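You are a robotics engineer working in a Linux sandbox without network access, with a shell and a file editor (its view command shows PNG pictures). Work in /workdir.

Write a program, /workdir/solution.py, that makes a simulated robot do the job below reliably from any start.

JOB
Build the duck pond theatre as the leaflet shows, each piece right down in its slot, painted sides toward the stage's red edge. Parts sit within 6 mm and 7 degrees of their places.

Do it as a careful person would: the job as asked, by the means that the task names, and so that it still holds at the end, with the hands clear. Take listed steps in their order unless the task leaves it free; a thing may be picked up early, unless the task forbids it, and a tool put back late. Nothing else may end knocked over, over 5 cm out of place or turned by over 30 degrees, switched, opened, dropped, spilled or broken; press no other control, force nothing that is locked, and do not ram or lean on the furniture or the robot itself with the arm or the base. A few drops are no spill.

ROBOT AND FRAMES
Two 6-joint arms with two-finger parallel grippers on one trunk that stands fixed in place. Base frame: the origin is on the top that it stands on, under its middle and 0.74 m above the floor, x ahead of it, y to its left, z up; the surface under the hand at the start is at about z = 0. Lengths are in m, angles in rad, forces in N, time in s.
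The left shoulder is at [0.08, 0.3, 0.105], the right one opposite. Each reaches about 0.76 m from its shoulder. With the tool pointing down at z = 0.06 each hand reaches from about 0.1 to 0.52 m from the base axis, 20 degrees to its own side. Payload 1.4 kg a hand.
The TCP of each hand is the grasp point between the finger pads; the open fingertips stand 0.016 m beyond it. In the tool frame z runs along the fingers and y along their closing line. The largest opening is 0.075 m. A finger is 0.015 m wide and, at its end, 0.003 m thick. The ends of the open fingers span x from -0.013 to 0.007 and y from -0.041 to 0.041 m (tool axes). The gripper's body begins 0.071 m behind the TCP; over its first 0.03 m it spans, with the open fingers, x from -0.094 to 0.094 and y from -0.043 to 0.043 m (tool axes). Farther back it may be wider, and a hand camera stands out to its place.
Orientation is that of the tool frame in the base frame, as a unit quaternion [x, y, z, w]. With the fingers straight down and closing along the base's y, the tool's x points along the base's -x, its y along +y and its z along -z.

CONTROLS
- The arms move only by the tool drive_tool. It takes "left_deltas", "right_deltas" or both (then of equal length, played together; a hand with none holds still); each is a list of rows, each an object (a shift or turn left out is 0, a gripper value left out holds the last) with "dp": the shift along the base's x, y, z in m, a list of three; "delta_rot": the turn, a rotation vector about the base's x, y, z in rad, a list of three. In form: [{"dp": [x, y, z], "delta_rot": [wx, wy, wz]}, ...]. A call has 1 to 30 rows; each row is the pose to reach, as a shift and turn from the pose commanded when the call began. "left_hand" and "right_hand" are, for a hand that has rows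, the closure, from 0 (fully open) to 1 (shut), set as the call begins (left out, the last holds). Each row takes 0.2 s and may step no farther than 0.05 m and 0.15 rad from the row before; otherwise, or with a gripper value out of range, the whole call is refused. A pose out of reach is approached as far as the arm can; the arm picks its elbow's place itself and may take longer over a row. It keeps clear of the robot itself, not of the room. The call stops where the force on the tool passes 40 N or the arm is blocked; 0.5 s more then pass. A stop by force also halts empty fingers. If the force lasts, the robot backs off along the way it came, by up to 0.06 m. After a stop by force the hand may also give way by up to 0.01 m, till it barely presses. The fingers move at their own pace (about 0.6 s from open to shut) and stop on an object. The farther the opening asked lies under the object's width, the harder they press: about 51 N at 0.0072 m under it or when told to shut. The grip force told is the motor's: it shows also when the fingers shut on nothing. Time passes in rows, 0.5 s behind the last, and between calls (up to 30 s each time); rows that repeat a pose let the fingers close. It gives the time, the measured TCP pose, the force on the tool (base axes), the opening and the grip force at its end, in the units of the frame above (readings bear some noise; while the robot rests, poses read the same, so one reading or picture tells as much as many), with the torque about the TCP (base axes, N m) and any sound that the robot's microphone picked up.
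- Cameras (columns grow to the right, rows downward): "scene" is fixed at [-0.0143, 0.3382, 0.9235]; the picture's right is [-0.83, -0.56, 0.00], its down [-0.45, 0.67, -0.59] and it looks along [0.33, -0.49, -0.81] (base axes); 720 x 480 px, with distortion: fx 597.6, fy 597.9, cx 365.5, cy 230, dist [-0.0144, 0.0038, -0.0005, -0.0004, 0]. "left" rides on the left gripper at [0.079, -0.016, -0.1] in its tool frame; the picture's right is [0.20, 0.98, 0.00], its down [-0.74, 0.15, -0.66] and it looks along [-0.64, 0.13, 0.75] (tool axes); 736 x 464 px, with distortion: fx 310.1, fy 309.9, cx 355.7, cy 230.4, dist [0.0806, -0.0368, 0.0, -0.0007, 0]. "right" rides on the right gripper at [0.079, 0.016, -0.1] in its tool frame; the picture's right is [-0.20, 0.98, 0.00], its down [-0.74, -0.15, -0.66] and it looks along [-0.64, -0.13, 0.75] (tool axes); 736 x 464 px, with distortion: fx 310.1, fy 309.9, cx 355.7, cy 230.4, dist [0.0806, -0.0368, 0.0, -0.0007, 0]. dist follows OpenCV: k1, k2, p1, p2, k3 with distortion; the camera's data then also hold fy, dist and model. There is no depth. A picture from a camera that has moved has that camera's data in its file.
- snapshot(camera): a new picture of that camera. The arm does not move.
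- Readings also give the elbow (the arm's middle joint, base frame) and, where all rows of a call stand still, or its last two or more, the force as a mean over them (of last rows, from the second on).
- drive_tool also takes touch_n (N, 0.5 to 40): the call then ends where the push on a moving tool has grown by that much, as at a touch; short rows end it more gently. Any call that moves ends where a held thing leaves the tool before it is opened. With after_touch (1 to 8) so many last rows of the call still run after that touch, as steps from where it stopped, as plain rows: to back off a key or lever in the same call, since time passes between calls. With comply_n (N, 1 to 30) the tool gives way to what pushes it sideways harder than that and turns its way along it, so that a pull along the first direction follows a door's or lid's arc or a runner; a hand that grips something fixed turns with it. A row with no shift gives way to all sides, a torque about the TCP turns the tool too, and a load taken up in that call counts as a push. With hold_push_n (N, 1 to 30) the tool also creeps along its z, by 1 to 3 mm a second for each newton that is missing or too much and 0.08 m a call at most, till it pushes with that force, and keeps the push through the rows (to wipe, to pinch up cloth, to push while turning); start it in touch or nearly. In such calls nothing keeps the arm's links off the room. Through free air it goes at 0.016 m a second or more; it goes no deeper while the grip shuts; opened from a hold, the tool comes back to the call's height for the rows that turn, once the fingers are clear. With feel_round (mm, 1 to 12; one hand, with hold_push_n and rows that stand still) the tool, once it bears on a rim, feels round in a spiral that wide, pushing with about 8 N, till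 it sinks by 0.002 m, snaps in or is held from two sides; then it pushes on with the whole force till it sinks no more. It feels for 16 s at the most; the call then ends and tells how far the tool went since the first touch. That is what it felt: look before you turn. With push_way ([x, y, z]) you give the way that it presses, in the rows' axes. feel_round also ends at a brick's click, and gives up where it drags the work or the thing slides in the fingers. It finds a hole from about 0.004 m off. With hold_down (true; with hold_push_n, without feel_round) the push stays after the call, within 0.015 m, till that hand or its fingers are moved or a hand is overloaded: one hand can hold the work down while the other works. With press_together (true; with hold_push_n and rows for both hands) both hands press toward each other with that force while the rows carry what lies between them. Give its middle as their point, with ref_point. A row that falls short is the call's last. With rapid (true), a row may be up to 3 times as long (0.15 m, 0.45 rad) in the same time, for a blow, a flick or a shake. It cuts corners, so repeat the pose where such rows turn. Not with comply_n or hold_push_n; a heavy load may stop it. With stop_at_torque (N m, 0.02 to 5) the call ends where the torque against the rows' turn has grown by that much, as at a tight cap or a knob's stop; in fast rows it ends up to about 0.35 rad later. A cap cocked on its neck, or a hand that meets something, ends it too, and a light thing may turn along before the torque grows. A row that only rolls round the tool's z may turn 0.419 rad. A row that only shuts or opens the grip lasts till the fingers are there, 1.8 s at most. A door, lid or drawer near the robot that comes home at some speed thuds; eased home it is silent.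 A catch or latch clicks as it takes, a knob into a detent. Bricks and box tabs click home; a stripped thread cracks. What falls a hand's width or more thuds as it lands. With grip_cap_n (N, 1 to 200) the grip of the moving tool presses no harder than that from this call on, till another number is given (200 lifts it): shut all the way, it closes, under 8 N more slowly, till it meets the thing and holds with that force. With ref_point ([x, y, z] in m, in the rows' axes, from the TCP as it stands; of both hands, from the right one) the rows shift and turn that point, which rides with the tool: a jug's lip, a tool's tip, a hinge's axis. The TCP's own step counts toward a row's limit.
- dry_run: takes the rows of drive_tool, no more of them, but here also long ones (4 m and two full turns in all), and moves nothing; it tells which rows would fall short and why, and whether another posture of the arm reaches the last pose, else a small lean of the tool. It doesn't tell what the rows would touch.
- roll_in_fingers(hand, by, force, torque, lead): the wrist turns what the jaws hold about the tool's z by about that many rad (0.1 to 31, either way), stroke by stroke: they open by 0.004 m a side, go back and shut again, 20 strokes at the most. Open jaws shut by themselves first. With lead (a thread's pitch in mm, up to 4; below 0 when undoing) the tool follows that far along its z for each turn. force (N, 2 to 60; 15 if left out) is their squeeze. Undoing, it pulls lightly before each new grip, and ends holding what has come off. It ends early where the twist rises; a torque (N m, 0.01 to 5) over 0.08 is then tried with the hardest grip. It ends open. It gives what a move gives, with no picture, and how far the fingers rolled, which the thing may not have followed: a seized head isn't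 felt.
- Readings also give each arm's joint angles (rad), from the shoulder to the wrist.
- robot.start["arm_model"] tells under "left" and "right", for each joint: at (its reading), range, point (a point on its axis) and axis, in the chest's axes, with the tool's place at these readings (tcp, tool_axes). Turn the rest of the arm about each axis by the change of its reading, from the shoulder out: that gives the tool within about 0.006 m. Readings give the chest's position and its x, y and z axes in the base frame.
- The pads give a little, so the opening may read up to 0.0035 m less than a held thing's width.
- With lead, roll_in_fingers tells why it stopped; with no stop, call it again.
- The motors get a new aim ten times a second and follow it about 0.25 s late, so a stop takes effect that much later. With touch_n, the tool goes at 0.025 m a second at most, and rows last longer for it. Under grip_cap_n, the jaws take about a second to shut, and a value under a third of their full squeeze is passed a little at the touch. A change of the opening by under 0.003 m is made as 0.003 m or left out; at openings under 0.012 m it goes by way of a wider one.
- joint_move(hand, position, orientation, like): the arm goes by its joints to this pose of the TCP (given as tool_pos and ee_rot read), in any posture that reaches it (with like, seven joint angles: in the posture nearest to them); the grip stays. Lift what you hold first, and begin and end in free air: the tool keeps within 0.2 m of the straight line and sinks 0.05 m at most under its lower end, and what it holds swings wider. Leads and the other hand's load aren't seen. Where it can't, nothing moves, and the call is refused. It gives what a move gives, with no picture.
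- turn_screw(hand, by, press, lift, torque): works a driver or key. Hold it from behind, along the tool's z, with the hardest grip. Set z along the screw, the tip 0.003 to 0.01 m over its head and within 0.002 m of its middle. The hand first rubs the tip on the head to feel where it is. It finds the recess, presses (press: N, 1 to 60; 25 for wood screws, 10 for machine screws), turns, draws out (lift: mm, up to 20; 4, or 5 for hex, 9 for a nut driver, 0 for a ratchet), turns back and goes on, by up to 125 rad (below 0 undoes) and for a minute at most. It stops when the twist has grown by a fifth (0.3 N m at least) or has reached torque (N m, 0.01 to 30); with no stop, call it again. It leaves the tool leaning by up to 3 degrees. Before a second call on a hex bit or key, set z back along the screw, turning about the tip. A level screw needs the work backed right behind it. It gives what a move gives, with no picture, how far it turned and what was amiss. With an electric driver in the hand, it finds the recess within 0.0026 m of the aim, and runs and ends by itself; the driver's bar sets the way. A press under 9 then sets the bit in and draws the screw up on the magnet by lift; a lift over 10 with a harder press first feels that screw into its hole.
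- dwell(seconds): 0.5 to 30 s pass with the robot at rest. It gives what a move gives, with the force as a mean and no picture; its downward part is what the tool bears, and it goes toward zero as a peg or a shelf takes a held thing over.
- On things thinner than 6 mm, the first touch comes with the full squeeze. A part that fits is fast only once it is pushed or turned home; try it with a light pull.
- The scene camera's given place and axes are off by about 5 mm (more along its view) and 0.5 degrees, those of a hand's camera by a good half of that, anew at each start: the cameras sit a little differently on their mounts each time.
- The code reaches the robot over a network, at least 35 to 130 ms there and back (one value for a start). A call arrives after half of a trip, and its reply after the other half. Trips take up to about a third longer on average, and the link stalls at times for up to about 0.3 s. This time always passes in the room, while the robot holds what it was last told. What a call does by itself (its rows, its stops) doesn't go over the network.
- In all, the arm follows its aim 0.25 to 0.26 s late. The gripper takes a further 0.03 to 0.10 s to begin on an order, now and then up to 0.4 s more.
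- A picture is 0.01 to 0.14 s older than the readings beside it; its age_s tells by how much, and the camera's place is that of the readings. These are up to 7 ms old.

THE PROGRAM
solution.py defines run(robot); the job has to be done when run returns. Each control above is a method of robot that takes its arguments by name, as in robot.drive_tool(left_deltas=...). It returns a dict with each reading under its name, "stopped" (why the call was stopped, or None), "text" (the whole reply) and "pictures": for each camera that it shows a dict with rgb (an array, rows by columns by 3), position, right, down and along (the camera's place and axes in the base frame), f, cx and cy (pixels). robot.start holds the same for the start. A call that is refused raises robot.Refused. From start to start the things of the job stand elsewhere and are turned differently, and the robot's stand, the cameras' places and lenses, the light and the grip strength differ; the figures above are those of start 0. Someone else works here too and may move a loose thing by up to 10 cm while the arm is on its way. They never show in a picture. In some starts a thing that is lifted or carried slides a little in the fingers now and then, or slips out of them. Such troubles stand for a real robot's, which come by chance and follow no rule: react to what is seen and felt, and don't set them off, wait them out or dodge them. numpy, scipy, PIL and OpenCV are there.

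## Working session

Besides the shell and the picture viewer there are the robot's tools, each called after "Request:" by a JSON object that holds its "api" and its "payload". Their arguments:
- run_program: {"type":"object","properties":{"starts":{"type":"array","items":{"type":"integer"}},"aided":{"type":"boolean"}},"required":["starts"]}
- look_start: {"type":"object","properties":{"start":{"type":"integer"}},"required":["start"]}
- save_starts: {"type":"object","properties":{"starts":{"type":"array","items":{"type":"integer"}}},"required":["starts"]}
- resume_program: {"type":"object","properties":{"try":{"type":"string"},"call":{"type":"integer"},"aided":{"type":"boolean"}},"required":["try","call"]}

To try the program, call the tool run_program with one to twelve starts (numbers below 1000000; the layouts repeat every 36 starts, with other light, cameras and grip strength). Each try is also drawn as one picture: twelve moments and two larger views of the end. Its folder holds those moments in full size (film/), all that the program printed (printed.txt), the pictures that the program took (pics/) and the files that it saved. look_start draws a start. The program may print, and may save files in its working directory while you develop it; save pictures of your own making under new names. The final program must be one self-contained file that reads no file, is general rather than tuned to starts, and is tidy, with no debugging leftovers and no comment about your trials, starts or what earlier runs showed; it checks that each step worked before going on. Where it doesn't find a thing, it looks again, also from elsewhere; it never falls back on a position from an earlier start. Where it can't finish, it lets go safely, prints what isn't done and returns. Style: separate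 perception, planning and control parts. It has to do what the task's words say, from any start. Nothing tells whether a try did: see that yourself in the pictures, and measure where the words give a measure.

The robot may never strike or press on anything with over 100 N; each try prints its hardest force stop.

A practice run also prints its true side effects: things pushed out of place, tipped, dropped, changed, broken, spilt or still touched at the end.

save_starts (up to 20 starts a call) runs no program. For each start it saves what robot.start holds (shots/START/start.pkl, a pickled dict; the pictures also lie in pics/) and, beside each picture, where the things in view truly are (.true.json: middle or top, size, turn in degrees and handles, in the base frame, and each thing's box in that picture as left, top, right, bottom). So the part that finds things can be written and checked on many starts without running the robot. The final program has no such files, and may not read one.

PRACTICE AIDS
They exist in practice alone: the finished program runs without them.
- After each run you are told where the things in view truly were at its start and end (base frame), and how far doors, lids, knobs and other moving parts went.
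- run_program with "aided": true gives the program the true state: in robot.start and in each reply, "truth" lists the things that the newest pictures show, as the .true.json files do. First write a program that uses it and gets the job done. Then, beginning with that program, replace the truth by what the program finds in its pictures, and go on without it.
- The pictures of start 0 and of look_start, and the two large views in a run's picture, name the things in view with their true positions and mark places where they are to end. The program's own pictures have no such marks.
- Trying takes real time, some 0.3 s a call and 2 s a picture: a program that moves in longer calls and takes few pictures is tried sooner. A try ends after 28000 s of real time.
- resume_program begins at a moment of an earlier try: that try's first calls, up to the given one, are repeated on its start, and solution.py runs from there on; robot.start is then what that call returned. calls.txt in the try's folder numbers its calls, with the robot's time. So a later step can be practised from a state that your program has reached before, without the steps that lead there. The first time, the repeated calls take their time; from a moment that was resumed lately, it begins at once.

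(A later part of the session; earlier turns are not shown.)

Request:
{"api": "run_program", "payload": {"starts": [226,334,370,406,442,500030,500035,500024,500087,500013]}}

```text
start 226: the program ran to its end; ended at 1 s after 3 calls; force stops 0; side effects: none; picture: runs/025_start226/film.png
truly, at the start (base frame, m): sky flat middle [0.509, 0.157, 0.088], turned -90.0 degrees; hill flat middle [0.509, -0.377, 0.056], turned -90.0 degrees; apple tree middle [0.439, 0.212, 0.073], turned -90.0 degrees; cherry tree middle [0.439, 0.102, 0.073], turned -90.0 degrees; long wave strip middle [0.439, -0.377, 0.032], turned -90.0 degrees; mother duck middle [0.369, 0.211, 0.046], turned -90.0 degrees; duckling middle [0.369, 0.096, 0.034], turned -90.0 degrees; duckling middle [0.369, -0.314, 0.034], turned -90.0 degrees; short wave strip middle [0.304, 0.157, 0.026], turned -90.0 degrees; reed clump middle [0.369, -0.385, 0.046], turned -90.0 degrees; reed clump middle [0.369, -0.45, 0.046], turned -90.0 degrees; card sun middle [0.246, 0.157, 0.059], turned -90.0 degrees; curtain pillar middle [0.304, -0.332, 0.087], turned -90.0 degrees; curtain pillar middle [0.304, -0.422, 0.087], turned -90.0 degrees; star arch middle [0.554, -0.284, 0.01], turned 90.0 degrees; theatre board middle [0.374, -0.11, 0.03], turned -90.0 degrees
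truly, at the end (base frame, m): sky flat middle [0.509, 0.157, 0.088], turned -90.0 degrees; hill flat middle [0.509, -0.377, 0.056], turned -90.0 degrees; apple tree middle [0.439, 0.212, 0.073], turned -90.0 degrees; cherry tree middle [0.439, 0.102, 0.073], turned -90.0 degrees; long wave strip middle [0.439, -0.377, 0.032], turned -90.0 degrees; mother duck middle [0.369, 0.211, 0.046], turned -90.0 degrees; duckling middle [0.369, 0.096, 0.034], turned -90.0 degrees; duckling middle [0.369, -0.314, 0.034], turned -90.0 degrees; short wave strip middle [0.304, 0.157, 0.026], turned -90.0 degrees; reed clump middle [0.369, -0.385, 0.046], turned -90.0 degrees; reed clump middle [0.369, -0.45, 0.046], turned -90.0 degrees; card sun middle [0.246, 0.157, 0.059], turned -90.0 degrees; curtain pillar middle [0.304, -0.332, 0.087], turned -90.0 degrees; curtain pillar middle [0.304, -0.422, 0.087], turned -90.0 degrees; star arch middle [0.554, -0.284, 0.01], turned 90.0 degrees; theatre board middle [0.374, -0.11, 0.03], turned -90.0 degrees
Traceback (most recent call last):
  File "/workdir/dev/rig.py", line 42, in run
    spy.b=b=Builder(spy); job(b,spy)
                          ~~~^^^^^^^
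  File "solution.py", line 4, in job
    if b.attempt(b.prepare,tries=3): b.build()
       ~~~~~~~~~^^^^^^^^^^^^^^^^^^^
  File "/workdir/dev/_all.py", line 2655, in attempt
    step(*arguments)
    ~~~~^^^^^^^^^^^^
  File "/workdir/dev/_all.py", line 2339, in prepare
    self.find_kit()
    ~~~~~~~~~~~~~^^
  File "/workdir/dev/_all.py", line 2323, in find_kit
    found = self.eyes.find_board("scene")
  File "/workdir/dev/_all.py", line 1560, in find_board
    return self.examine(views[camera]).get(self.world.board, False)
           ~~~~~~~~~~~~^^^^^^^^^^^^^^^
  File "/workdir/dev/_all.py", line 1472, in examine
    best = self.best_fit(view, targets)
  File "/workdir/dev/_all.py", line 1451, in best_fit
    best = self.fit(view, targets)
  File "/workdir/dev/_all.py", line 1446, in fit
    REPORT(fit, 0)
    ~~~~~~^^^^^^^^
  File "/workdir/dev/rig.py", line 33, in REPORT
    be=b.belief; pic=spy.pic['pictures'][v.camera]
                     ~~~~~~~~~~~~~~~~~~~^^^^^^^^^^
KeyError: 'scene'
calls 3 real 7 in calls 5 cpu 2 MB 211

start 334: the program ran to its end; ended at 1 s after 3 calls; force stops 0; side effects: none; picture: runs/025_start334/film.png
truly, at the start (base frame, m): sky flat middle [0.509, 0.157, 0.088], turned -90.0 degrees; hill flat middle [0.509, -0.377, 0.056], turned -90.0 degrees; apple tree middle [0.439, 0.212, 0.073], turned -90.0 degrees; cherry tree middle [0.439, 0.102, 0.073], turned -90.0 degrees; long wave strip middle [0.439, -0.377, 0.032], turned -90.0 degrees; mother duck middle [0.369, 0.211, 0.046], turned -90.0 degrees; duckling middle [0.369, 0.096, 0.034], turned -90.0 degrees; duckling middle [0.369, -0.314, 0.034], turned -90.0 degrees; short wave strip middle [0.304, 0.157, 0.026], turned -90.0 degrees; reed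 clump middle [0.369, -0.385, 0.046], turned -90.0 degrees; reed clump middle [0.369, -0.45, 0.046], turned -90.0 degrees; card sun middle [0.246, 0.157, 0.059], turned -90.0 degrees; curtain pillar middle [0.304, -0.332, 0.087], turned -91.0 degrees; curtain pillar middle [0.304, -0.422, 0.087], turned -90.0 degrees; star arch middle [0.554, -0.284, 0.01], turned 90.0 degrees; theatre board middle [0.374, -0.11, 0.03], turned -90.0 degrees
truly, at the end (base frame, m): sky flat middle [0.509, 0.157, 0.088], turned -90.0 degrees; hill flat middle [0.509, -0.377, 0.056], turned -90.0 degrees; apple tree middle [0.439, 0.212, 0.073], turned -90.0 degrees; cherry tree middle [0.439, 0.102, 0.073], turned -90.0 degrees; long wave strip middle [0.439, -0.377, 0.032], turned -90.0 degrees; mother duck middle [0.369, 0.211, 0.046], turned -90.0 degrees; duckling middle [0.369, 0.096, 0.034], turned -90.0 degrees; duckling middle [0.369, -0.314, 0.034], turned -90.0 degrees; short wave strip middle [0.304, 0.157, 0.026], turned -90.0 degrees; reed clump middle [0.369, -0.385, 0.046], turned -90.0 degrees; reed clump middle [0.369, -0.45, 0.046], turned -90.0 degrees; card sun middle [0.246, 0.157, 0.059], turned -90.0 degrees; curtain pillar middle [0.304, -0.332, 0.087], turned -91.0 degrees; curtain pillar middle [0.304, -0.422, 0.087], turned -90.0 degrees; star arch middle [0.554, -0.284, 0.01], turned 90.0 degrees; theatre board middle [0.374, -0.11, 0.03], turned -90.0 degrees
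Traceback (most recent call last):
  File "/workdir/dev/rig.py", line 42, in run
    spy.b=b=Builder(spy); job(b,spy)
                          ~~~^^^^^^^
  File "solution.py", line 4, in job
    if b.attempt(b.prepare,tries=3): b.build()
       ~~~~~~~~~^^^^^^^^^^^^^^^^^^^
  File "/workdir/dev/_all.py", line 2655, in attempt
    step(*arguments)
    ~~~~^^^^^^^^^^^^
  File "/workdir/dev/_all.py", line 2339, in prepare
    self.find_kit()
    ~~~~~~~~~~~~~^^
  File "/workdir/dev/_all.py", line 2323, in find_kit
    found = self.eyes.find_board("scene")
  File "/workdir/dev/_all.py", line 1560, in find_board
    return self.examine(views[camera]).get(self.world.board, False)
           ~~~~~~~~~~~~^^^^^^^^^^^^^^^
  File "/workdir/dev/_all.py", line 1472, in examine
    best = self.best_fit(view, targets)
  File "/workdir/dev/_all.py", line 1451, in best_fit
    best = self.fit(view, targets)
  File "/workdir/dev/_all.py", line 1446, in fit
    REPORT(fit, 0)
    ~~~~~~^^^^^^^^
  File "/workdir/dev/rig.py", line 33, in REPORT
    be=b.belief; pic=spy.pic['pictures'][v.camera]
                     ~~~~~~~~~~~~~~~~~~~^^^^^^^^^^
KeyError: 'scene'
calls 3 real 8 in calls 5 cpu 3 MB 212

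start 370: the program ran to its end; ended at 1 s after 3 calls; force stops 0; side effects: none; picture: runs/025_start370/film.png
truly, at the start (base frame, m): sky flat middle [0.509, 0.157, 0.088], turned -90.0 degrees; hill flat middle [0.509, -0.377, 0.056], turned -90.0 degrees; apple tree middle [0.439, 0.212, 0.073], turned -90.0 degrees; cherry tree middle [0.439, 0.102, 0.073], turned -90.0 degrees; long wave strip middle [0.439, -0.377, 0.032], turned -90.0 degrees; mother duck middle [0.369, 0.211, 0.046], turned -90.0 degrees; duckling middle [0.369, 0.096, 0.034], turned -90.0 degrees; duckling middle [0.369, -0.314, 0.034], turned -90.0 degrees; short wave strip middle [0.304, 0.157, 0.026], turned -90.0 degrees; reed clump middle [0.369, -0.385, 0.046], turned -90.0 degrees; reed clump middle [0.369, -0.45, 0.046], turned -90.0 degrees; card sun middle [0.246, 0.157, 0.059], turned -90.0 degrees; curtain pillar middle [0.304, -0.332, 0.087], turned -89.0 degrees; curtain pillar middle [0.304, -0.422, 0.087], turned -90.0 degrees; star arch middle [0.554, -0.284, 0.01], turned 90.0 degrees; theatre board middle [0.374, -0.11, 0.03], turned -90.0 degrees
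truly, at the end (base frame, m): sky flat middle [0.509, 0.157, 0.088], turned -90.0 degrees; hill flat middle [0.509, -0.377, 0.056], turned -90.0 degrees; apple tree middle [0.439, 0.212, 0.073], turned -90.0 degrees; cherry tree middle [0.439, 0.102, 0.073], turned -90.0 degrees; long wave strip middle [0.439, -0.377, 0.032], turned -90.0 degrees; mother duck middle [0.369, 0.211, 0.046], turned -90.0 degrees; duckling middle [0.369, 0.096, 0.034], turned -90.0 degrees; duckling middle [0.369, -0.314, 0.034], turned -90.0 degrees; short wave strip middle [0.304, 0.157, 0.026], turned -90.0 degrees; reed clump middle [0.369, -0.385, 0.046], turned -90.0 degrees; reed clump middle [0.369, -0.45, 0.046], turned -90.0 degrees; card sun middle [0.246, 0.157, 0.059], turned -90.0 degrees; curtain pillar middle [0.304, -0.332, 0.087], turned -89.0 degrees; curtain pillar middle [0.304, -0.422, 0.087], turned -90.0 degrees; star arch middle [0.554, -0.284, 0.01], turned 90.0 degrees; theatre board middle [0.374, -0.11, 0.03], turned -90.0 degrees
Traceback (most recent call last):
  File "/workdir/dev/rig.py", line 42, in run
    spy.b=b=Builder(spy); job(b,spy)
                          ~~~^^^^^^^
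  File "solution.py", line 4, in job
    if b.attempt(b.prepare,tries=3): b.build()
       ~~~~~~~~~^^^^^^^^^^^^^^^^^^^
  File "/workdir/dev/_all.py", line 2655, in attempt
    step(*arguments)
    ~~~~^^^^^^^^^^^^
  File "/workdir/dev/_all.py", line 2339, in prepare
    self.find_kit()
    ~~~~~~~~~~~~~^^
  File "/workdir/dev/_all.py", line 2323, in find_kit
    found = self.eyes.find_board("scene")
  File "/workdir/dev/_all.py", line 1560, in find_board
    return self.examine(views[camera]).get(self.world.board, False)
           ~~~~~~~~~~~~^^^^^^^^^^^^^^^
  File "/workdir/dev/_all.py", line 1472, in examine
    best = self.best_fit(view, targets)
  File "/workdir/dev/_all.py", line 1451, in best_fit
    best = self.fit(view, targets)
  File "/workdir/dev/_all.py", line 1446, in fit
    REPORT(fit, 0)
    ~~~~~~^^^^^^^^
  File "/workdir/dev/rig.py", line 33, in REPORT
    be=b.belief; pic=spy.pic['pictures'][v.camera]
                     ~~~~~~~~~~~~~~~~~~~^^^^^^^^^^
KeyError: 'scene'
calls 3 real 8 in calls 5 cpu 3 MB 209

start 406: the program ran to its end; ended at 0 s after 3 calls; force stops 0; side effects: none; picture: runs/025_start406/film.png
truly, at the start (base frame, m): sky flat middle [0.509, 0.157, 0.088], turned -90.0 degrees; hill flat middle [0.509, -0.377, 0.056], turned -90.0 degrees; apple tree middle [0.439, 0.212, 0.073], turned -90.0 degrees; cherry tree middle [0.439, 0.102, 0.073], turned -90.0 degrees; long wave strip middle [0.439, -0.377, 0.032], turned -90.0 degrees; mother duck middle [0.369, 0.211, 0.046], turned -90.0 degrees; duckling middle [0.369, 0.096, 0.034], turned -90.0 degrees; duckling middle [0.369, -0.314, 0.034], turned -90.0 degrees; short wave strip middle [0.304, 0.157, 0.026], turned -90.0 degrees; reed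 clump middle [0.369, -0.385, 0.046], turned -90.0 degrees; reed clump middle [0.369, -0.45, 0.046], turned -90.0 degrees; card sun middle [0.246, 0.157, 0.059], turned -90.0 degrees; curtain pillar middle [0.304, -0.332, 0.087], turned -90.0 degrees; curtain pillar middle [0.304, -0.422, 0.087], turned -90.0 degrees; star arch middle [0.554, -0.284, 0.01], turned 90.0 degrees; theatre board middle [0.374, -0.11, 0.03], turned -90.0 degrees
truly, at the end (base frame, m): sky flat middle [0.509, 0.157, 0.088], turned -90.0 degrees; hill flat middle [0.509, -0.377, 0.056], turned -90.0 degrees; apple tree middle [0.439, 0.212, 0.073], turned -90.0 degrees; cherry tree middle [0.439, 0.102, 0.073], turned -90.0 degrees; long wave strip middle [0.439, -0.377, 0.032], turned -90.0 degrees; mother duck middle [0.369, 0.211, 0.046], turned -90.0 degrees; duckling middle [0.369, 0.096, 0.034], turned -90.0 degrees; duckling middle [0.369, -0.314, 0.034], turned -90.0 degrees; short wave strip middle [0.304, 0.157, 0.026], turned -90.0 degrees; reed clump middle [0.369, -0.385, 0.046], turned -90.0 degrees; reed clump middle [0.369, -0.45, 0.046], turned -90.0 degrees; card sun middle [0.246, 0.157, 0.059], turned -90.0 degrees; curtain pillar middle [0.304, -0.332, 0.087], turned -90.0 degrees; curtain pillar middle [0.304, -0.422, 0.087], turned -90.0 degrees; star arch middle [0.554, -0.284, 0.01], turned 90.0 degrees; theatre board middle [0.374, -0.11, 0.03], turned -90.0 degrees
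Traceback (most recent call last):
  File "/workdir/dev/rig.py", line 42, in run
    spy.b=b=Builder(spy); job(b,spy)
                          ~~~^^^^^^^
  File "solution.py", line 4, in job
    if b.attempt(b.prepare,tries=3): b.build()
       ~~~~~~~~~^^^^^^^^^^^^^^^^^^^
  File "/workdir/dev/_all.py", line 2655, in attempt
    step(*arguments)
    ~~~~^^^^^^^^^^^^
  File "/workdir/dev/_all.py", line 2339, in prepare
    self.find_kit()
    ~~~~~~~~~~~~~^^
  File "/workdir/dev/_all.py", line 2323, in find_kit
    found = self.eyes.find_board("scene")
  File "/workdir/dev/_all.py", line 1560, in find_board
    return self.examine(views[camera]).get(self.world.board, False)
           ~~~~~~~~~~~~^^^^^^^^^^^^^^^
  File "/workdir/dev/_all.py", line 1472, in examine
    best = self.best_fit(view, targets)
  File "/workdir/dev/_all.py", line 1451, in best_fit
    best = self.fit(view, targets)
  File "/workdir/dev/_all.py", line 1446, in fit
    REPORT(fit, 0)
    ~~~~~~^^^^^^^^
  File "/workdir/dev/rig.py", line 33, in REPORT
    be=b.belief; pic=spy.pic['pictures'][v.camera]
                     ~~~~~~~~~~~~~~~~~~~^^^^^^^^^^
KeyError: 'scene'
calls 3 real 8 in calls 5 cpu 3 MB 209

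start 442: the program ran to its end; ended at 1 s after 3 calls; force stops 0; side effects: none; picture: runs/025_start442/film.png
truly, at the start (base frame, m): sky flat middle [0.509, 0.157, 0.088], turned -90.0 degrees; hill flat middle [0.509, -0.377, 0.056], turned -90.0 degrees; apple tree middle [0.439, 0.212, 0.073], turned -90.0 degrees; cherry tree middle [0.439, 0.102, 0.073], turned -90.0 degrees; long wave strip middle [0.439, -0.377, 0.032], turned -90.0 degrees; mother duck middle [0.369, 0.211, 0.046], turned -90.0 degrees; duckling middle [0.369, 0.096, 0.034], turned -90.0 degrees; duckling middle [0.369, -0.314, 0.034], turned -90.0 degrees; short wave strip middle [0.304, 0.157, 0.026], turned -90.0 degrees; reed clump middle [0.369, -0.385, 0.046], turned -90.0 degrees; reed clump middle [0.369, -0.45, 0.046], turned -90.0 degrees; card sun middle [0.246, 0.157, 0.059], turned -90.0 degrees; curtain pillar middle [0.304, -0.332, 0.087], turned -90.0 degrees; curtain pillar middle [0.304, -0.422, 0.087], turned -90.0 degrees; star arch middle [0.554, -0.284, 0.01], turned 90.0 degrees; theatre board middle [0.374, -0.11, 0.03], turned -90.0 degrees
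truly, at the end (base frame, m): sky flat middle [0.509, 0.157, 0.088], turned -90.0 degrees; hill flat middle [0.509, -0.377, 0.056], turned -90.0 degrees; apple tree middle [0.439, 0.212, 0.073], turned -90.0 degrees; cherry tree middle [0.439, 0.102, 0.073], turned -90.0 degrees; long wave strip middle [0.439, -0.377, 0.032], turned -90.0 degrees; mother duck middle [0.369, 0.211, 0.046], turned -90.0 degrees; duckling middle [0.369, 0.096, 0.034], turned -90.0 degrees; duckling middle [0.369, -0.314, 0.034], turned -90.0 degrees; short wave strip middle [0.304, 0.157, 0.026], turned -90.0 degrees; reed clump middle [0.369, -0.385, 0.046], turned -90.0 degrees; reed clump middle [0.369, -0.45, 0.046], turned -90.0 degrees; card sun middle [0.246, 0.157, 0.059], turned -90.0 degrees; curtain pillar middle [0.304, -0.332, 0.087], turned -90.0 degrees; curtain pillar middle [0.304, -0.422, 0.087], turned -90.0 degrees; star arch middle [0.554, -0.284, 0.01], turned 90.0 degrees; theatre board middle [0.374, -0.11, 0.03], turned -90.0 degrees
Traceback (most recent call last):
  File "/workdir/dev/rig.py", line 42, in run
    spy.b=b=Builder(spy); job(b,spy)
                          ~~~^^^^^^^
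  File "solution.py", line 4, in job
    if b.attempt(b.prepare,tries=3): b.build()
       ~~~~~~~~~^^^^^^^^^^^^^^^^^^^
  File "/workdir/dev/_all.py", line 2655, in attempt
    step(*arguments)
    ~~~~^^^^^^^^^^^^
  File "/workdir/dev/_all.py", line 2339, in prepare
    self.find_kit()
    ~~~~~~~~~~~~~^^
  File "/workdir/dev/_all.py", line 2323, in find_kit
    found = self.eyes.find_board("scene")
  File "/workdir/dev/_all.py", line 1560, in find_board
    return self.examine(views[camera]).get(self.world.board, False)
           ~~~~~~~~~~~~^^^^^^^^^^^^^^^
  File "/workdir/dev/_all.py", line 1472, in examine
    best = self.best_fit(view, targets)
  File "/workdir/dev/_all.py", line 1451, in best_fit
    best = self.fit(view, targets)
  File "/workdir/dev/_all.py", line 1446, in fit
    REPORT(fit, 0)
    ~~~~~~^^^^^^^^
  File "/workdir/dev/rig.py", line 33, in REPORT
    be=b.belief; pic=spy.pic['pictures'][v.camera]
                     ~~~~~~~~~~~~~~~~~~~^^^^^^^^^^
KeyError: 'scene'
calls 3 real 9 in calls 7 cpu 3 MB 210

start 500030: the program ran to its end; ended at 1 s after 3 calls; force stops 0; side effects: none; picture: runs/025_start500030/film.png
truly, at the start (base frame, m): sky flat middle [0.459, 0.207, 0.088], turned -90.0 degrees; hill flat middle [0.459, -0.327, 0.056], turned -90.0 degrees; apple tree middle [0.389, 0.262, 0.073], turned -90.0 degrees; cherry tree middle [0.389, 0.152, 0.073], turned -90.0 degrees; long wave strip middle [0.389, -0.327, 0.032], turned -90.0 degrees; mother duck middle [0.319, 0.261, 0.046], turned -90.0 degrees; duckling middle [0.319, 0.146, 0.034], turned -90.0 degrees; duckling middle [0.319, -0.264, 0.034], turned -90.0 degrees; short wave strip middle [0.254, 0.207, 0.026], turned -90.0 degrees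; reed clump middle [0.319, -0.335, 0.046], turned -90.0 degrees; reed clump middle [0.319, -0.4, 0.046], turned -90.0 degrees; card sun middle [0.196, 0.207, 0.059], turned -90.0 degrees; curtain pillar middle [0.254, -0.281, 0.087], turned -90.0 degrees; curtain pillar middle [0.254, -0.372, 0.087], turned -90.0 degrees; star arch middle [0.439, -0.06, 0.029], turned -90.0 degrees; theatre board middle [0.324, -0.06, 0.03], turned -90.0 degrees
truly, at the end (base frame, m): sky flat middle [0.459, 0.207, 0.088], turned -90.0 degrees; hill flat middle [0.459, -0.327, 0.056], turned -90.0 degrees; apple tree middle [0.389, 0.262, 0.073], turned -90.0 degrees; cherry tree middle [0.389, 0.152, 0.073], turned -90.0 degrees; long wave strip middle [0.389, -0.327, 0.032], turned -90.0 degrees; mother duck middle [0.319, 0.261, 0.046], turned -90.0 degrees; duckling middle [0.319, 0.146, 0.034], turned -90.0 degrees; duckling middle [0.319, -0.264, 0.034], turned -90.0 degrees; short wave strip middle [0.254, 0.207, 0.026], turned -90.0 degrees; reed clump middle [0.319, -0.335, 0.046], turned -90.0 degrees; reed clump middle [0.319, -0.4, 0.046], turned -90.0 degrees; card sun middle [0.196, 0.207, 0.059], turned -90.0 degrees; curtain pillar middle [0.254, -0.281, 0.087], turned -90.0 degrees; curtain pillar middle [0.254, -0.372, 0.087], turned -90.0 degrees; star arch middle [0.439, -0.06, 0.029], turned -90.0 degrees; theatre board middle [0.324, -0.06, 0.03], turned -90.0 degrees
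Traceback (most recent call last):
  File "/workdir/dev/rig.py", line 42, in run
    spy.b=b=Builder(spy); job(b,spy)
                          ~~~^^^^^^^
  File "solution.py", line 4, in job
    if b.attempt(b.prepare,tries=3): b.build()
       ~~~~~~~~~^^^^^^^^^^^^^^^^^^^
  File "/workdir/dev/_all.py", line 2655, in attempt
    step(*arguments)
    ~~~~^^^^^^^^^^^^
  File "/workdir/dev/_all.py", line 2339, in prepare
    self.find_kit()
    ~~~~~~~~~~~~~^^
  File "/workdir/dev/_all.py", line 2323, in find_kit
    found = self.eyes.find_board("scene")
  File "/workdir/dev/_all.py", line 1560, in find_board
    return self.examine(views[camera]).get(self.world.board, False)
           ~~~~~~~~~~~~^^^^^^^^^^^^^^^
  File "/workdir/dev/_all.py", line 1472, in examine
    best = self.best_fit(view, targets)
  File "/workdir/dev/_all.py", line 1451, in best_fit
    best = self.fit(view, targets)
  File "/workdir/dev/_all.py", line 1446, in fit
    REPORT(fit, 0)
    ~~~~~~^^^^^^^^
  File "/workdir/dev/rig.py", line 33, in REPORT
    be=b.belief; pic=spy.pic['pictures'][v.camera]
                     ~~~~~~~~~~~~~~~~~~~^^^^^^^^^^
KeyError: 'scene'
calls 3 real 9 in calls 6 cpu 3 MB 210

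start 500035: the program ran to its end; ended at 1 s after 3 calls; force stops 0; side effects: none; picture: runs/025_start500035/film.png
truly, at the start (base frame, m): sky flat middle [0.509, 0.157, 0.088], turned -90.0 degrees; hill flat middle [0.509, -0.377, 0.056], turned -90.0 degrees; apple tree middle [0.439, 0.212, 0.073], turned -90.0 degrees; cherry tree middle [0.439, 0.102, 0.073], turned -90.0 degrees; long wave strip middle [0.439, -0.377, 0.032], turned -90.0 degrees; mother duck middle [0.369, 0.211, 0.046], turned -90.0 degrees; duckling middle [0.369, 0.096, 0.034], turned -90.0 degrees; duckling middle [0.369, -0.314, 0.034], turned -90.0 degrees; short wave strip middle [0.304, 0.157, 0.026], turned -90.0 degrees; reed clump middle [0.369, -0.385, 0.046], turned -90.0 degrees; reed clump middle [0.369, -0.45, 0.046], turned -90.0 degrees; curtain pillar middle [0.304, -0.332, 0.087], turned -89.0 degrees; curtain pillar middle [0.304, -0.422, 0.087], turned -90.0 degrees; star arch middle [0.489, -0.11, 0.029], turned -90.0 degrees; theatre board middle [0.374, -0.11, 0.03], turned -90.0 degrees; theatre stage middle [0.327, -0.11, 0.019], turned -90.0 degrees
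truly, at the end (base frame, m): sky flat middle [0.509, 0.157, 0.088], turned -90.0 degrees; hill flat middle [0.509, -0.377, 0.056], turned -90.0 degrees; apple tree middle [0.439, 0.212, 0.073], turned -90.0 degrees; cherry tree middle [0.439, 0.102, 0.073], turned -90.0 degrees; long wave strip middle [0.439, -0.377, 0.032], turned -90.0 degrees; mother duck middle [0.369, 0.211, 0.046], turned -90.0 degrees; duckling middle [0.369, 0.096, 0.034], turned -90.0 degrees; duckling middle [0.369, -0.314, 0.034], turned -90.0 degrees; short wave strip middle [0.304, 0.157, 0.026], turned -90.0 degrees; reed clump middle [0.369, -0.385, 0.046], turned -90.0 degrees; reed clump middle [0.369, -0.45, 0.046], turned -90.0 degrees; curtain pillar middle [0.304, -0.332, 0.087], turned -89.0 degrees; curtain pillar middle [0.304, -0.422, 0.087], turned -90.0 degrees; star arch middle [0.489, -0.11, 0.029], turned -90.0 degrees; theatre board middle [0.374, -0.11, 0.03], turned -90.0 degrees; theatre stage middle [0.327, -0.11, 0.019], turned -90.0 degrees
Traceback (most recent call last):
  File "/workdir/dev/rig.py", line 42, in run
    spy.b=b=Builder(spy); job(b,spy)
                          ~~~^^^^^^^
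  File "solution.py", line 4, in job
    if b.attempt(b.prepare,tries=3): b.build()
       ~~~~~~~~~^^^^^^^^^^^^^^^^^^^
  File "/workdir/dev/_all.py", line 2655, in attempt
    step(*arguments)
    ~~~~^^^^^^^^^^^^
  File "/workdir/dev/_all.py", line 2339, in prepare
    self.find_kit()
    ~~~~~~~~~~~~~^^
  File "/workdir/dev/_all.py", line 2323, in find_kit
    found = self.eyes.find_board("scene")
  File "/workdir/dev/_all.py", line 1560, in find_board
    return self.examine(views[camera]).get(self.world.board, False)
           ~~~~~~~~~~~~^^^^^^^^^^^^^^^
  File "/workdir/dev/_all.py", line 1472, in examine
    best = self.best_fit(view, targets)
  File "/workdir/dev/_all.py", line 1451, in best_fit
    best = self.fit(view, targets)
  File "/workdir/dev/_all.py", line 1446, in fit
    REPORT(fit, 0)
    ~~~~~~^^^^^^^^
  File "/workdir/dev/rig.py", line 33, in REPORT
    be=b.belief; pic=spy.pic['pictures'][v.camera]
                     ~~~~~~~~~~~~~~~~~~~^^^^^^^^^^
KeyError: 'scene'
calls 3 real 9 in calls 7 cpu 3 MB 214

start 500024: the program ran to its end; ended at 1 s after 3 calls; force stops 0; side effects: none; picture: runs/025_start500024/film.png
truly, at the start (base frame, m): sky flat middle [0.459, 0.107, 0.088], turned -90.0 degrees; hill flat middle [0.459, -0.427, 0.056], turned -90.0 degrees; apple tree middle [0.389, 0.162, 0.073], turned -90.0 degrees; cherry tree middle [0.389, 0.052, 0.073], turned -90.0 degrees; long wave strip middle [0.389, -0.427, 0.032], turned -90.0 degrees; mother duck middle [0.319, 0.161, 0.046], turned -90.0 degrees; duckling middle [0.319, 0.046, 0.034], turned -90.0 degrees; duckling middle [0.319, -0.364, 0.034], turned -90.0 degrees; short wave strip middle [0.254, 0.107, 0.026], turned -90.0 degrees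; reed clump middle [0.319, -0.435, 0.046], turned -90.0 degrees; reed clump middle [0.319, -0.5, 0.046], turned -90.0 degrees; card sun middle [0.196, 0.107, 0.059], turned -90.0 degrees; curtain pillar middle [0.254, -0.382, 0.087], turned -90.0 degrees; curtain pillar middle [0.254, -0.472, 0.087], turned -90.0 degrees; star arch middle [0.439, -0.16, 0.029], turned -90.0 degrees
truly, at the end (base frame, m): sky flat middle [0.459, 0.107, 0.088], turned -90.0 degrees; hill flat middle [0.459, -0.427, 0.056], turned -90.0 degrees; apple tree middle [0.389, 0.162, 0.073], turned -90.0 degrees; cherry tree middle [0.389, 0.052, 0.073], turned -90.0 degrees; long wave strip middle [0.389, -0.427, 0.032], turned -90.0 degrees; mother duck middle [0.319, 0.161, 0.046], turned -90.0 degrees; duckling middle [0.319, 0.046, 0.034], turned -90.0 degrees; duckling middle [0.319, -0.364, 0.034], turned -90.0 degrees; short wave strip middle [0.254, 0.107, 0.026], turned -90.0 degrees; reed clump middle [0.319, -0.435, 0.046], turned -90.0 degrees; reed clump middle [0.319, -0.5, 0.046], turned -90.0 degrees; card sun middle [0.196, 0.107, 0.059], turned -90.0 degrees; curtain pillar middle [0.254, -0.382, 0.087], turned -90.0 degrees; curtain pillar middle [0.254, -0.472, 0.087], turned -90.0 degrees; star arch middle [0.439, -0.16, 0.029], turned -90.0 degrees
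Traceback (most recent call last):
  File "/workdir/dev/rig.py", line 42, in run
    spy.b=b=Builder(spy); job(b,spy)
                          ~~~^^^^^^^
  File "solution.py", line 4, in job
    if b.attempt(b.prepare,tries=3): b.build()
       ~~~~~~~~~^^^^^^^^^^^^^^^^^^^
  File "/workdir/dev/_all.py", line 2655, in attempt
    step(*arguments)
    ~~~~^^^^^^^^^^^^
  File "/workdir/dev/_all.py", line 2339, in prepare
    self.find_kit()
    ~~~~~~~~~~~~~^^
  File "/workdir/dev/_all.py", line 2323, in find_kit
    found = self.eyes.find_board("scene")
  File "/workdir/dev/_all.py", line 1560, in find_board
    return self.examine(views[camera]).get(self.world.board, False)
           ~~~~~~~~~~~~^^^^^^^^^^^^^^^
  File "/workdir/dev/_all.py", line 1472, in examine
    best = self.best_fit(view, targets)
  File "/workdir/dev/_all.py", line 1451, in best_fit
    best = self.fit(view, targets)
  File "/workdir/dev/_all.py", line 1446, in fit
    REPORT(fit, 0)
    ~~~~~~^^^^^^^^
  File "/workdir/dev/rig.py", line 33, in REPORT
    be=b.belief; pic=spy.pic['pictures'][v.camera]
                     ~~~~~~~~~~~~~~~~~~~^^^^^^^^^^
KeyError: 'scene'
calls 3 real 9 in calls 7 cpu 2 MB 210

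start 500087: the program ran to its end; ended at 1 s after 3 calls; force stops 0; side effects: none; picture: runs/025_start500087/film.png
truly, at the start (base frame, m): sky flat middle [0.509, 0.157, 0.088], turned -90.0 degrees; hill flat middle [0.509, -0.377, 0.056], turned -90.0 degrees; apple tree middle [0.439, 0.212, 0.073], turned -90.0 degrees; cherry tree middle [0.439, 0.102, 0.073], turned -90.0 degrees; long wave strip middle [0.439, -0.377, 0.032], turned -90.0 degrees; mother duck middle [0.369, 0.211, 0.046], turned -90.0 degrees; duckling middle [0.369, 0.096, 0.034], turned -90.0 degrees; duckling middle [0.369, -0.314, 0.034], turned -90.0 degrees; short wave strip middle [0.304, 0.157, 0.026], turned -90.0 degrees; reed clump middle [0.369, -0.385, 0.046], turned -90.0 degrees; reed clump middle [0.369, -0.45, 0.046], turned -90.0 degrees; card sun middle [0.246, 0.157, 0.059], turned -90.0 degrees; curtain pillar middle [0.304, -0.332, 0.087], turned -90.0 degrees; curtain pillar middle [0.304, -0.422, 0.087], turned -90.0 degrees; star arch middle [0.489, -0.11, 0.029], turned -90.0 degrees; theatre board middle [0.374, -0.11, 0.03], turned -90.0 degrees
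truly, at the end (base frame, m): sky flat middle [0.509, 0.157, 0.088], turned -90.0 degrees; hill flat middle [0.509, -0.377, 0.056], turned -90.0 degrees; apple tree middle [0.439, 0.212, 0.073], turned -90.0 degrees; cherry tree middle [0.439, 0.102, 0.073], turned -90.0 degrees; long wave strip middle [0.439, -0.377, 0.032], turned -90.0 degrees; mother duck middle [0.369, 0.211, 0.046], turned -90.0 degrees; duckling middle [0.369, 0.096, 0.034], turned -90.0 degrees; duckling middle [0.369, -0.314, 0.034], turned -90.0 degrees; short wave strip middle [0.304, 0.157, 0.026], turned -90.0 degrees; reed clump middle [0.369, -0.385, 0.046], turned -90.0 degrees; reed clump middle [0.369, -0.45, 0.046], turned -90.0 degrees; card sun middle [0.246, 0.157, 0.059], turned -90.0 degrees; curtain pillar middle [0.304, -0.332, 0.087], turned -90.0 degrees; curtain pillar middle [0.304, -0.422, 0.087], turned -90.0 degrees; star arch middle [0.489, -0.11, 0.029], turned -90.0 degrees; theatre board middle [0.374, -0.11, 0.03], turned -90.0 degrees
Traceback (most recent call last):
  File "/workdir/dev/rig.py", line 42, in run
    spy.b=b=Builder(spy); job(b,spy)
                          ~~~^^^^^^^
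  File "solution.py", line 4, in job
    if b.attempt(b.prepare,tries=3): b.build()
       ~~~~~~~~~^^^^^^^^^^^^^^^^^^^
  File "/workdir/dev/_all.py", line 2655, in attempt
    step(*arguments)
    ~~~~^^^^^^^^^^^^
  File "/workdir/dev/_all.py", line 2339, in prepare
    self.find_kit()
    ~~~~~~~~~~~~~^^
  File "/workdir/dev/_all.py", line 2323, in find_kit
    found = self.eyes.find_board("scene")
  File "/workdir/dev/_all.py", line 1560, in find_board
    return self.examine(views[camera]).get(self.world.board, False)
           ~~~~~~~~~~~~^^^^^^^^^^^^^^^
  File "/workdir/dev/_all.py", line 1472, in examine
    best = self.best_fit(view, targets)
  File "/workdir/dev/_all.py", line 1451, in best_fit
    best = self.fit(view, targets)
  File "/workdir/dev/_all.py", line 1446, in fit
    REPORT(fit, 0)
    ~~~~~~^^^^^^^^
  File "/workdir/dev/rig.py", line 33, in REPORT
    be=b.belief; pic=spy.pic['pictures'][v.camera]
                     ~~~~~~~~~~~~~~~~~~~^^^^^^^^^^
KeyError: 'scene'
calls 3 real 6 in calls 4 cpu 3 MB 210

start 500013: the program ran to its end; ended at 0 s after 3 calls; force stops 0; side effects: none; picture: runs/025_start500013/film.png
truly, at the start (base frame, m): sky flat middle [0.459, 0.207, 0.088], turned -90.0 degrees; hill flat middle [0.459, -0.327, 0.056], turned -90.0 degrees; apple tree middle [0.389, 0.262, 0.073], turned -90.0 degrees; cherry tree middle [0.389, 0.152, 0.073], turned -90.0 degrees; long wave strip middle [0.389, -0.327, 0.032], turned -90.0 degrees; mother duck middle [0.319, 0.261, 0.046], turned -90.0 degrees; duckling middle [0.319, 0.146, 0.034], turned -90.0 degrees; duckling middle [0.319, -0.264, 0.034], turned -90.0 degrees; short wave strip middle [0.254, 0.207, 0.026], turned -90.0 degrees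; reed clump middle [0.319, -0.335, 0.046], turned -90.0 degrees; reed clump middle [0.319, -0.4, 0.046], turned -90.0 degrees; card sun middle [0.196, 0.207, 0.059], turned -90.0 degrees; curtain pillar middle [0.254, -0.281, 0.087], turned -90.0 degrees; curtain pillar middle [0.254, -0.372, 0.087], turned -90.0 degrees; star arch middle [0.439, -0.06, 0.029], turned -90.0 degrees; theatre board middle [0.324, -0.06, 0.03], turned -90.0 degrees
truly, at the end (base frame, m): sky flat middle [0.459, 0.207, 0.088], turned -90.0 degrees; hill flat middle [0.459, -0.327, 0.056], turned -90.0 degrees; apple tree middle [0.389, 0.262, 0.073], turned -90.0 degrees; cherry tree middle [0.389, 0.152, 0.073], turned -90.0 degrees; long wave strip middle [0.389, -0.327, 0.032], turned -90.0 degrees; mother duck middle [0.319, 0.261, 0.046], turned -90.0 degrees; duckling middle [0.319, 0.146, 0.034], turned -90.0 degrees; duckling middle [0.319, -0.264, 0.034], turned -90.0 degrees; short wave strip middle [0.254, 0.207, 0.026], turned -90.0 degrees; reed clump middle [0.319, -0.335, 0.046], turned -90.0 degrees; reed clump middle [0.319, -0.4, 0.046], turned -90.0 degrees; card sun middle [0.196, 0.207, 0.059], turned -90.0 degrees; curtain pillar middle [0.254, -0.281, 0.087], turned -90.0 degrees; curtain pillar middle [0.254, -0.372, 0.087], turned -90.0 degrees; star arch middle [0.439, -0.06, 0.029], turned -90.0 degrees; theatre board middle [0.324, -0.06, 0.03], turned -90.0 degrees
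Traceback (most recent call last):
  File "/workdir/dev/rig.py", line 42, in run
    spy.b=b=Builder(spy); job(b,spy)
                          ~~~^^^^^^^
  File "solution.py", line 4, in job
    if b.attempt(b.prepare,tries=3): b.build()
       ~~~~~~~~~^^^^^^^^^^^^^^^^^^^
  File "/workdir/dev/_all.py", line 2655, in attempt
    step(*arguments)
    ~~~~^^^^^^^^^^^^
  File "/workdir/dev/_all.py", line 2339, in prepare
    self.find_kit()
    ~~~~~~~~~~~~~^^
  File "/workdir/dev/_all.py", line 2323, in find_kit
    found = self.eyes.find_board("scene")
  File "/workdir/dev/_all.py", line 1560, in find_board
    return self.examine(views[camera]).get(self.world.board, False)
           ~~~~~~~~~~~~^^^^^^^^^^^^^^^
  File "/workdir/dev/_all.py", line 1472, in examine
    best = self.best_fit(view, targets)
  File "/workdir/dev/_all.py", line 1451, in best_fit
    best = self.fit(view, targets)
  File "/workdir/dev/_all.py", line 1446, in fit
    REPORT(fit, 0)
    ~~~~~~^^^^^^^^
  File "/workdir/dev/rig.py", line 33, in REPORT
    be=b.belief; pic=spy.pic['pictures'][v.camera]
                     ~~~~~~~~~~~~~~~~~~~^^^^^^^^^^
KeyError: 'scene'
calls 3 real 7 in calls 4 cpu 3 MB 213
```

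```bash
cd /workdir; cat dev/rig.py; cat dev/sol_full.py; cat dev/build.py; cat dev/replay.py
```

```text
"""dev harness: logs calls, draws fits"""
import lib
from lib import *
import traceback
class Spy:
    def __init__(s,robot): s.r=robot; s.Refused=robot.Refused; s.start=robot.start; s.n=0; s.log=[]; s.last=robot.start; s.b=None; s.t=0; s.pic=None
    def __getattr__(s,name):
        def call(**kw):
            t=time.time(); r=getattr(s.r,name)(**kw); s.n+=1; s.t+=time.time()-t
            if name!='snapshot':
                s.last=r
                if r.get('stopped') or 'out of reach' in r['text']: both('!!',s.n,name,r.get('stopped'),[l for l in r['text'].split('\n') if ':' not in l[:24]])
            else:
                s.pic=r; os.makedirs('fits',exist_ok=True); cv2.imwrite('fits/%04d.png'%s.n,r['pictures'][kw['camera']]['rgb'][...,::-1],[16,1])
            s.log.append((name,kw,{k:v for k,v in r.items() if k not in('pictures','text')})); return r
        return call
S=dict(spy=None,views=[],quiet=False)
def log(*a,flush=True):
    with open('full.txt','a') as f: print(*a,file=f)
def both(*a,**k):
    log(*a); print(*a,**k)
lib.print=both
def SAY(tag,*a):
    log('  [%d] %s'%(S['spy'].n,tag),*[np.array2string(x*1000,precision=1) if isinstance(x,np.ndarray) and x.shape==(6,) and i==0 else np.array2string(x,precision=1) if isinstance(x,np.ndarray) else x for i,x in enumerate(a)],flush=True)
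def REPORT(fit,attempt):
    spy=S['spy']; v=fit.views[0]; b=spy.b; n=spy.n
    sup=[fit.support(t) for t in fit.targets]; d=(fit.root@fit.state).reshape(-1,6)*1000
    txt='%d %s %s'%(n,v.camera,' '.join('%s:%d/%.2f'%(getattr(t,'name','b')[:5],*x) for t,x in zip(fit.targets,sup)))
    if getattr(fit,'jolted',None): txt+=' J:'+fit.jolted.name[:5]
    log('    look',txt,' '.join(np.array2string(x,precision=1).replace('  ',' ') for x in d))
    os.makedirs('fits',exist_ok=True)
    if not os.path.exists('fits/%04d.jpg'%n): cv2.imwrite('fits/%04d.jpg'%n,draw(v,fit.sets,2,flip=v.camera!='scene',text=txt,hid=True)[...,::-1],[1,75])
    be=b.belief; pic=spy.pic['pictures'][v.camera]
    S['views'].append(dict(n=n,merit=getattr(fit,'merit',0),camera=v.camera,pose=v.pose.copy(),sup=sup,readings=dict(be.readings),gaps=dict(be.gaps),ways={k:x.copy() for k,x in be.ways.items()},
        commands={h:a.command for h,a in b.arms.items()},pieces={k:p.pose.copy() for k,p in b.world.pieces.items()},stage=b.world.stage.pose.copy(),carriers=dict(be.carriers),targets=[getattr(t,'name',None) for t in fit.targets],
        tools={h:be.tool(h) for h in HANDS} if 'board' in be.blocks else None,pic={k:x for k,x in pic.items() if k!='rgb'}))
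lib.SAY=SAY; lib.REPORT=REPORT
def rigged(job):
    def run(robot):
        spy=S['spy']=Spy(robot); t=time.time()
        try:
            spy.b=b=Builder(spy); job(b,spy)
        except Exception: traceback.print_exc(file=sys.stdout)
        finally:
            print('calls',spy.n,'real %.0f'%(time.time()-t),'in calls %.0f'%spy.t,'cpu %.0f'%time.process_time(),'MB',__import__('resource').getrusage(0).ru_maxrss//1024)
            pickle.dump(dict(log=spy.log,views=S['views']),open('log.pkl','wb'))
    return run
def folder(run,st='*'): return sorted(glob.glob('/workdir/runs/%03d_start%s'%(run,st)))[0]
class Pic(dict):
    def __missing__(s,k):
        if k!='rgb': raise KeyError(k)
        return cv2.imread(s.path)[...,::-1]
def load(run,st='*'):
    f=folder(run,st); d=pickle.load(open(f+'/log.pkl','rb'))
    for v in d['views']:
        if 'rgb' in v['pic']: v['pic']['rgb']=cv2.imdecode(v['pic']['rgb'],1)
        else: v['pic']=Pic(v['pic']); v['pic'].path=f+'/fits/%04d.png'%v['n']
    return d
def checkpoint(b,tag):
    os.makedirs('state',exist_ok=True)
    pickle.dump(dict(belief=b.belief.__dict__,lost={p.name:p.lost for p in b.world.things},arms={h:(a.command,a.extra,a.adrift,a.way_back) for h,a in b.arms.items()}),open('state/%04d.pkl'%S['spy'].n,'wb'))
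    log('== [%d] %s t=%.0f cpu=%.0f'%(S['spy'].n,tag,S['spy'].last['time_s'],time.process_time()),flush=True)
    pickle.dump(dict(log=S['spy'].log,views=S['views']),open('log.pkl','wb'))
def restore(b,run,st,n):
    d=pickle.load(open(folder(run,st)+'/state/%04d.pkl'%n,'rb')); b.belief.__dict__.update(d['belief'])
    for p in b.world.things: p.lost=d['lost'][p.name]
    for h,a in b.arms.items(): a.command,a.extra,a.adrift,a.way_back=d['arms'][h]
    b.world.update()
def STEP(b,p):
    S['width']=thickness(p); checkpoint(b,p.name)
    if S['spy'].n>S.get('limit',900): raise SystemError('call limit')
lib.STEP=STEP
import sys; sys.path.insert(0,'/workdir/dev')
from rig import *
def job(b,spy):
    if b.attempt(b.prepare,tries=3): b.build()
    checkpoint(b,'end'); b.attempt(b.finish,tries=3); print('UNFINISHED',[p.name for p in b.world.unfinished()])
run=rigged(job)
import glob,re,ast,sys
src="\n\n".join(open(f).read().strip()+"\n" for f in sorted(glob.glob("/workdir/src/p*.py")))
tree=ast.parse(src); drop=set()
for node in ast.walk(tree):
    if isinstance(node,ast.Expr) and any(getattr(n,'id','') in('SAY','REPORT','STEP') for n in ast.walk(node)):
        drop|=set(range(node.lineno,node.end_lineno+1))
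out="".join(l for k,l in enumerate(src.splitlines(True),1) if k not in drop)
compile(out,'solution','exec'); open(sys.argv[1] if len(sys.argv)>1 else '/workdir/solution.py','w').write(out); print(len(out.splitlines()),'lines')
import sys; sys.path.insert(0,'/workdir/dev')
import lib
from lib import *
lib.SAY=lambda *a:0
def replay(run,st,upto,setup=None):
    f=sorted(glob.glob('/workdir/runs/%03d_start%s'%(run,st)))[0]; d=pickle.load(open(f+'/log.pkl','rb'))
    pics={v['n']:v['pic'] for v in d['views']}; mount={v['n'] for v in d['views'] if v['targets']==[None,None]}
    class R:
        def snapshot(s,camera): return {'pictures':{camera:dict(pics[s.n],rgb=cv2.imread(f+'/fits/%04d.png'%s.n)[...,::-1])}}
    r=R(); w=World(); e=Eyes(r,w); first=next(x[2] for x in d['log'] if x[0]!='snapshot'); w.belief.note(first); views={}
    if setup: setup(w)
    for n,(name,kw,rep) in enumerate(d['log'][:upto],1):
        r.n=n
        if name!='snapshot': w.belief.note(rep)
        elif n==1: e.find_board('scene')
        elif n in mount: e.calibrate_mount(kw['camera'])
        elif n in pics: v=views[n]=e.view(kw['camera']); v.sight=e.examine(v); v.scene=e.place(v)
    FITS.clear()
    return w,e,views
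```

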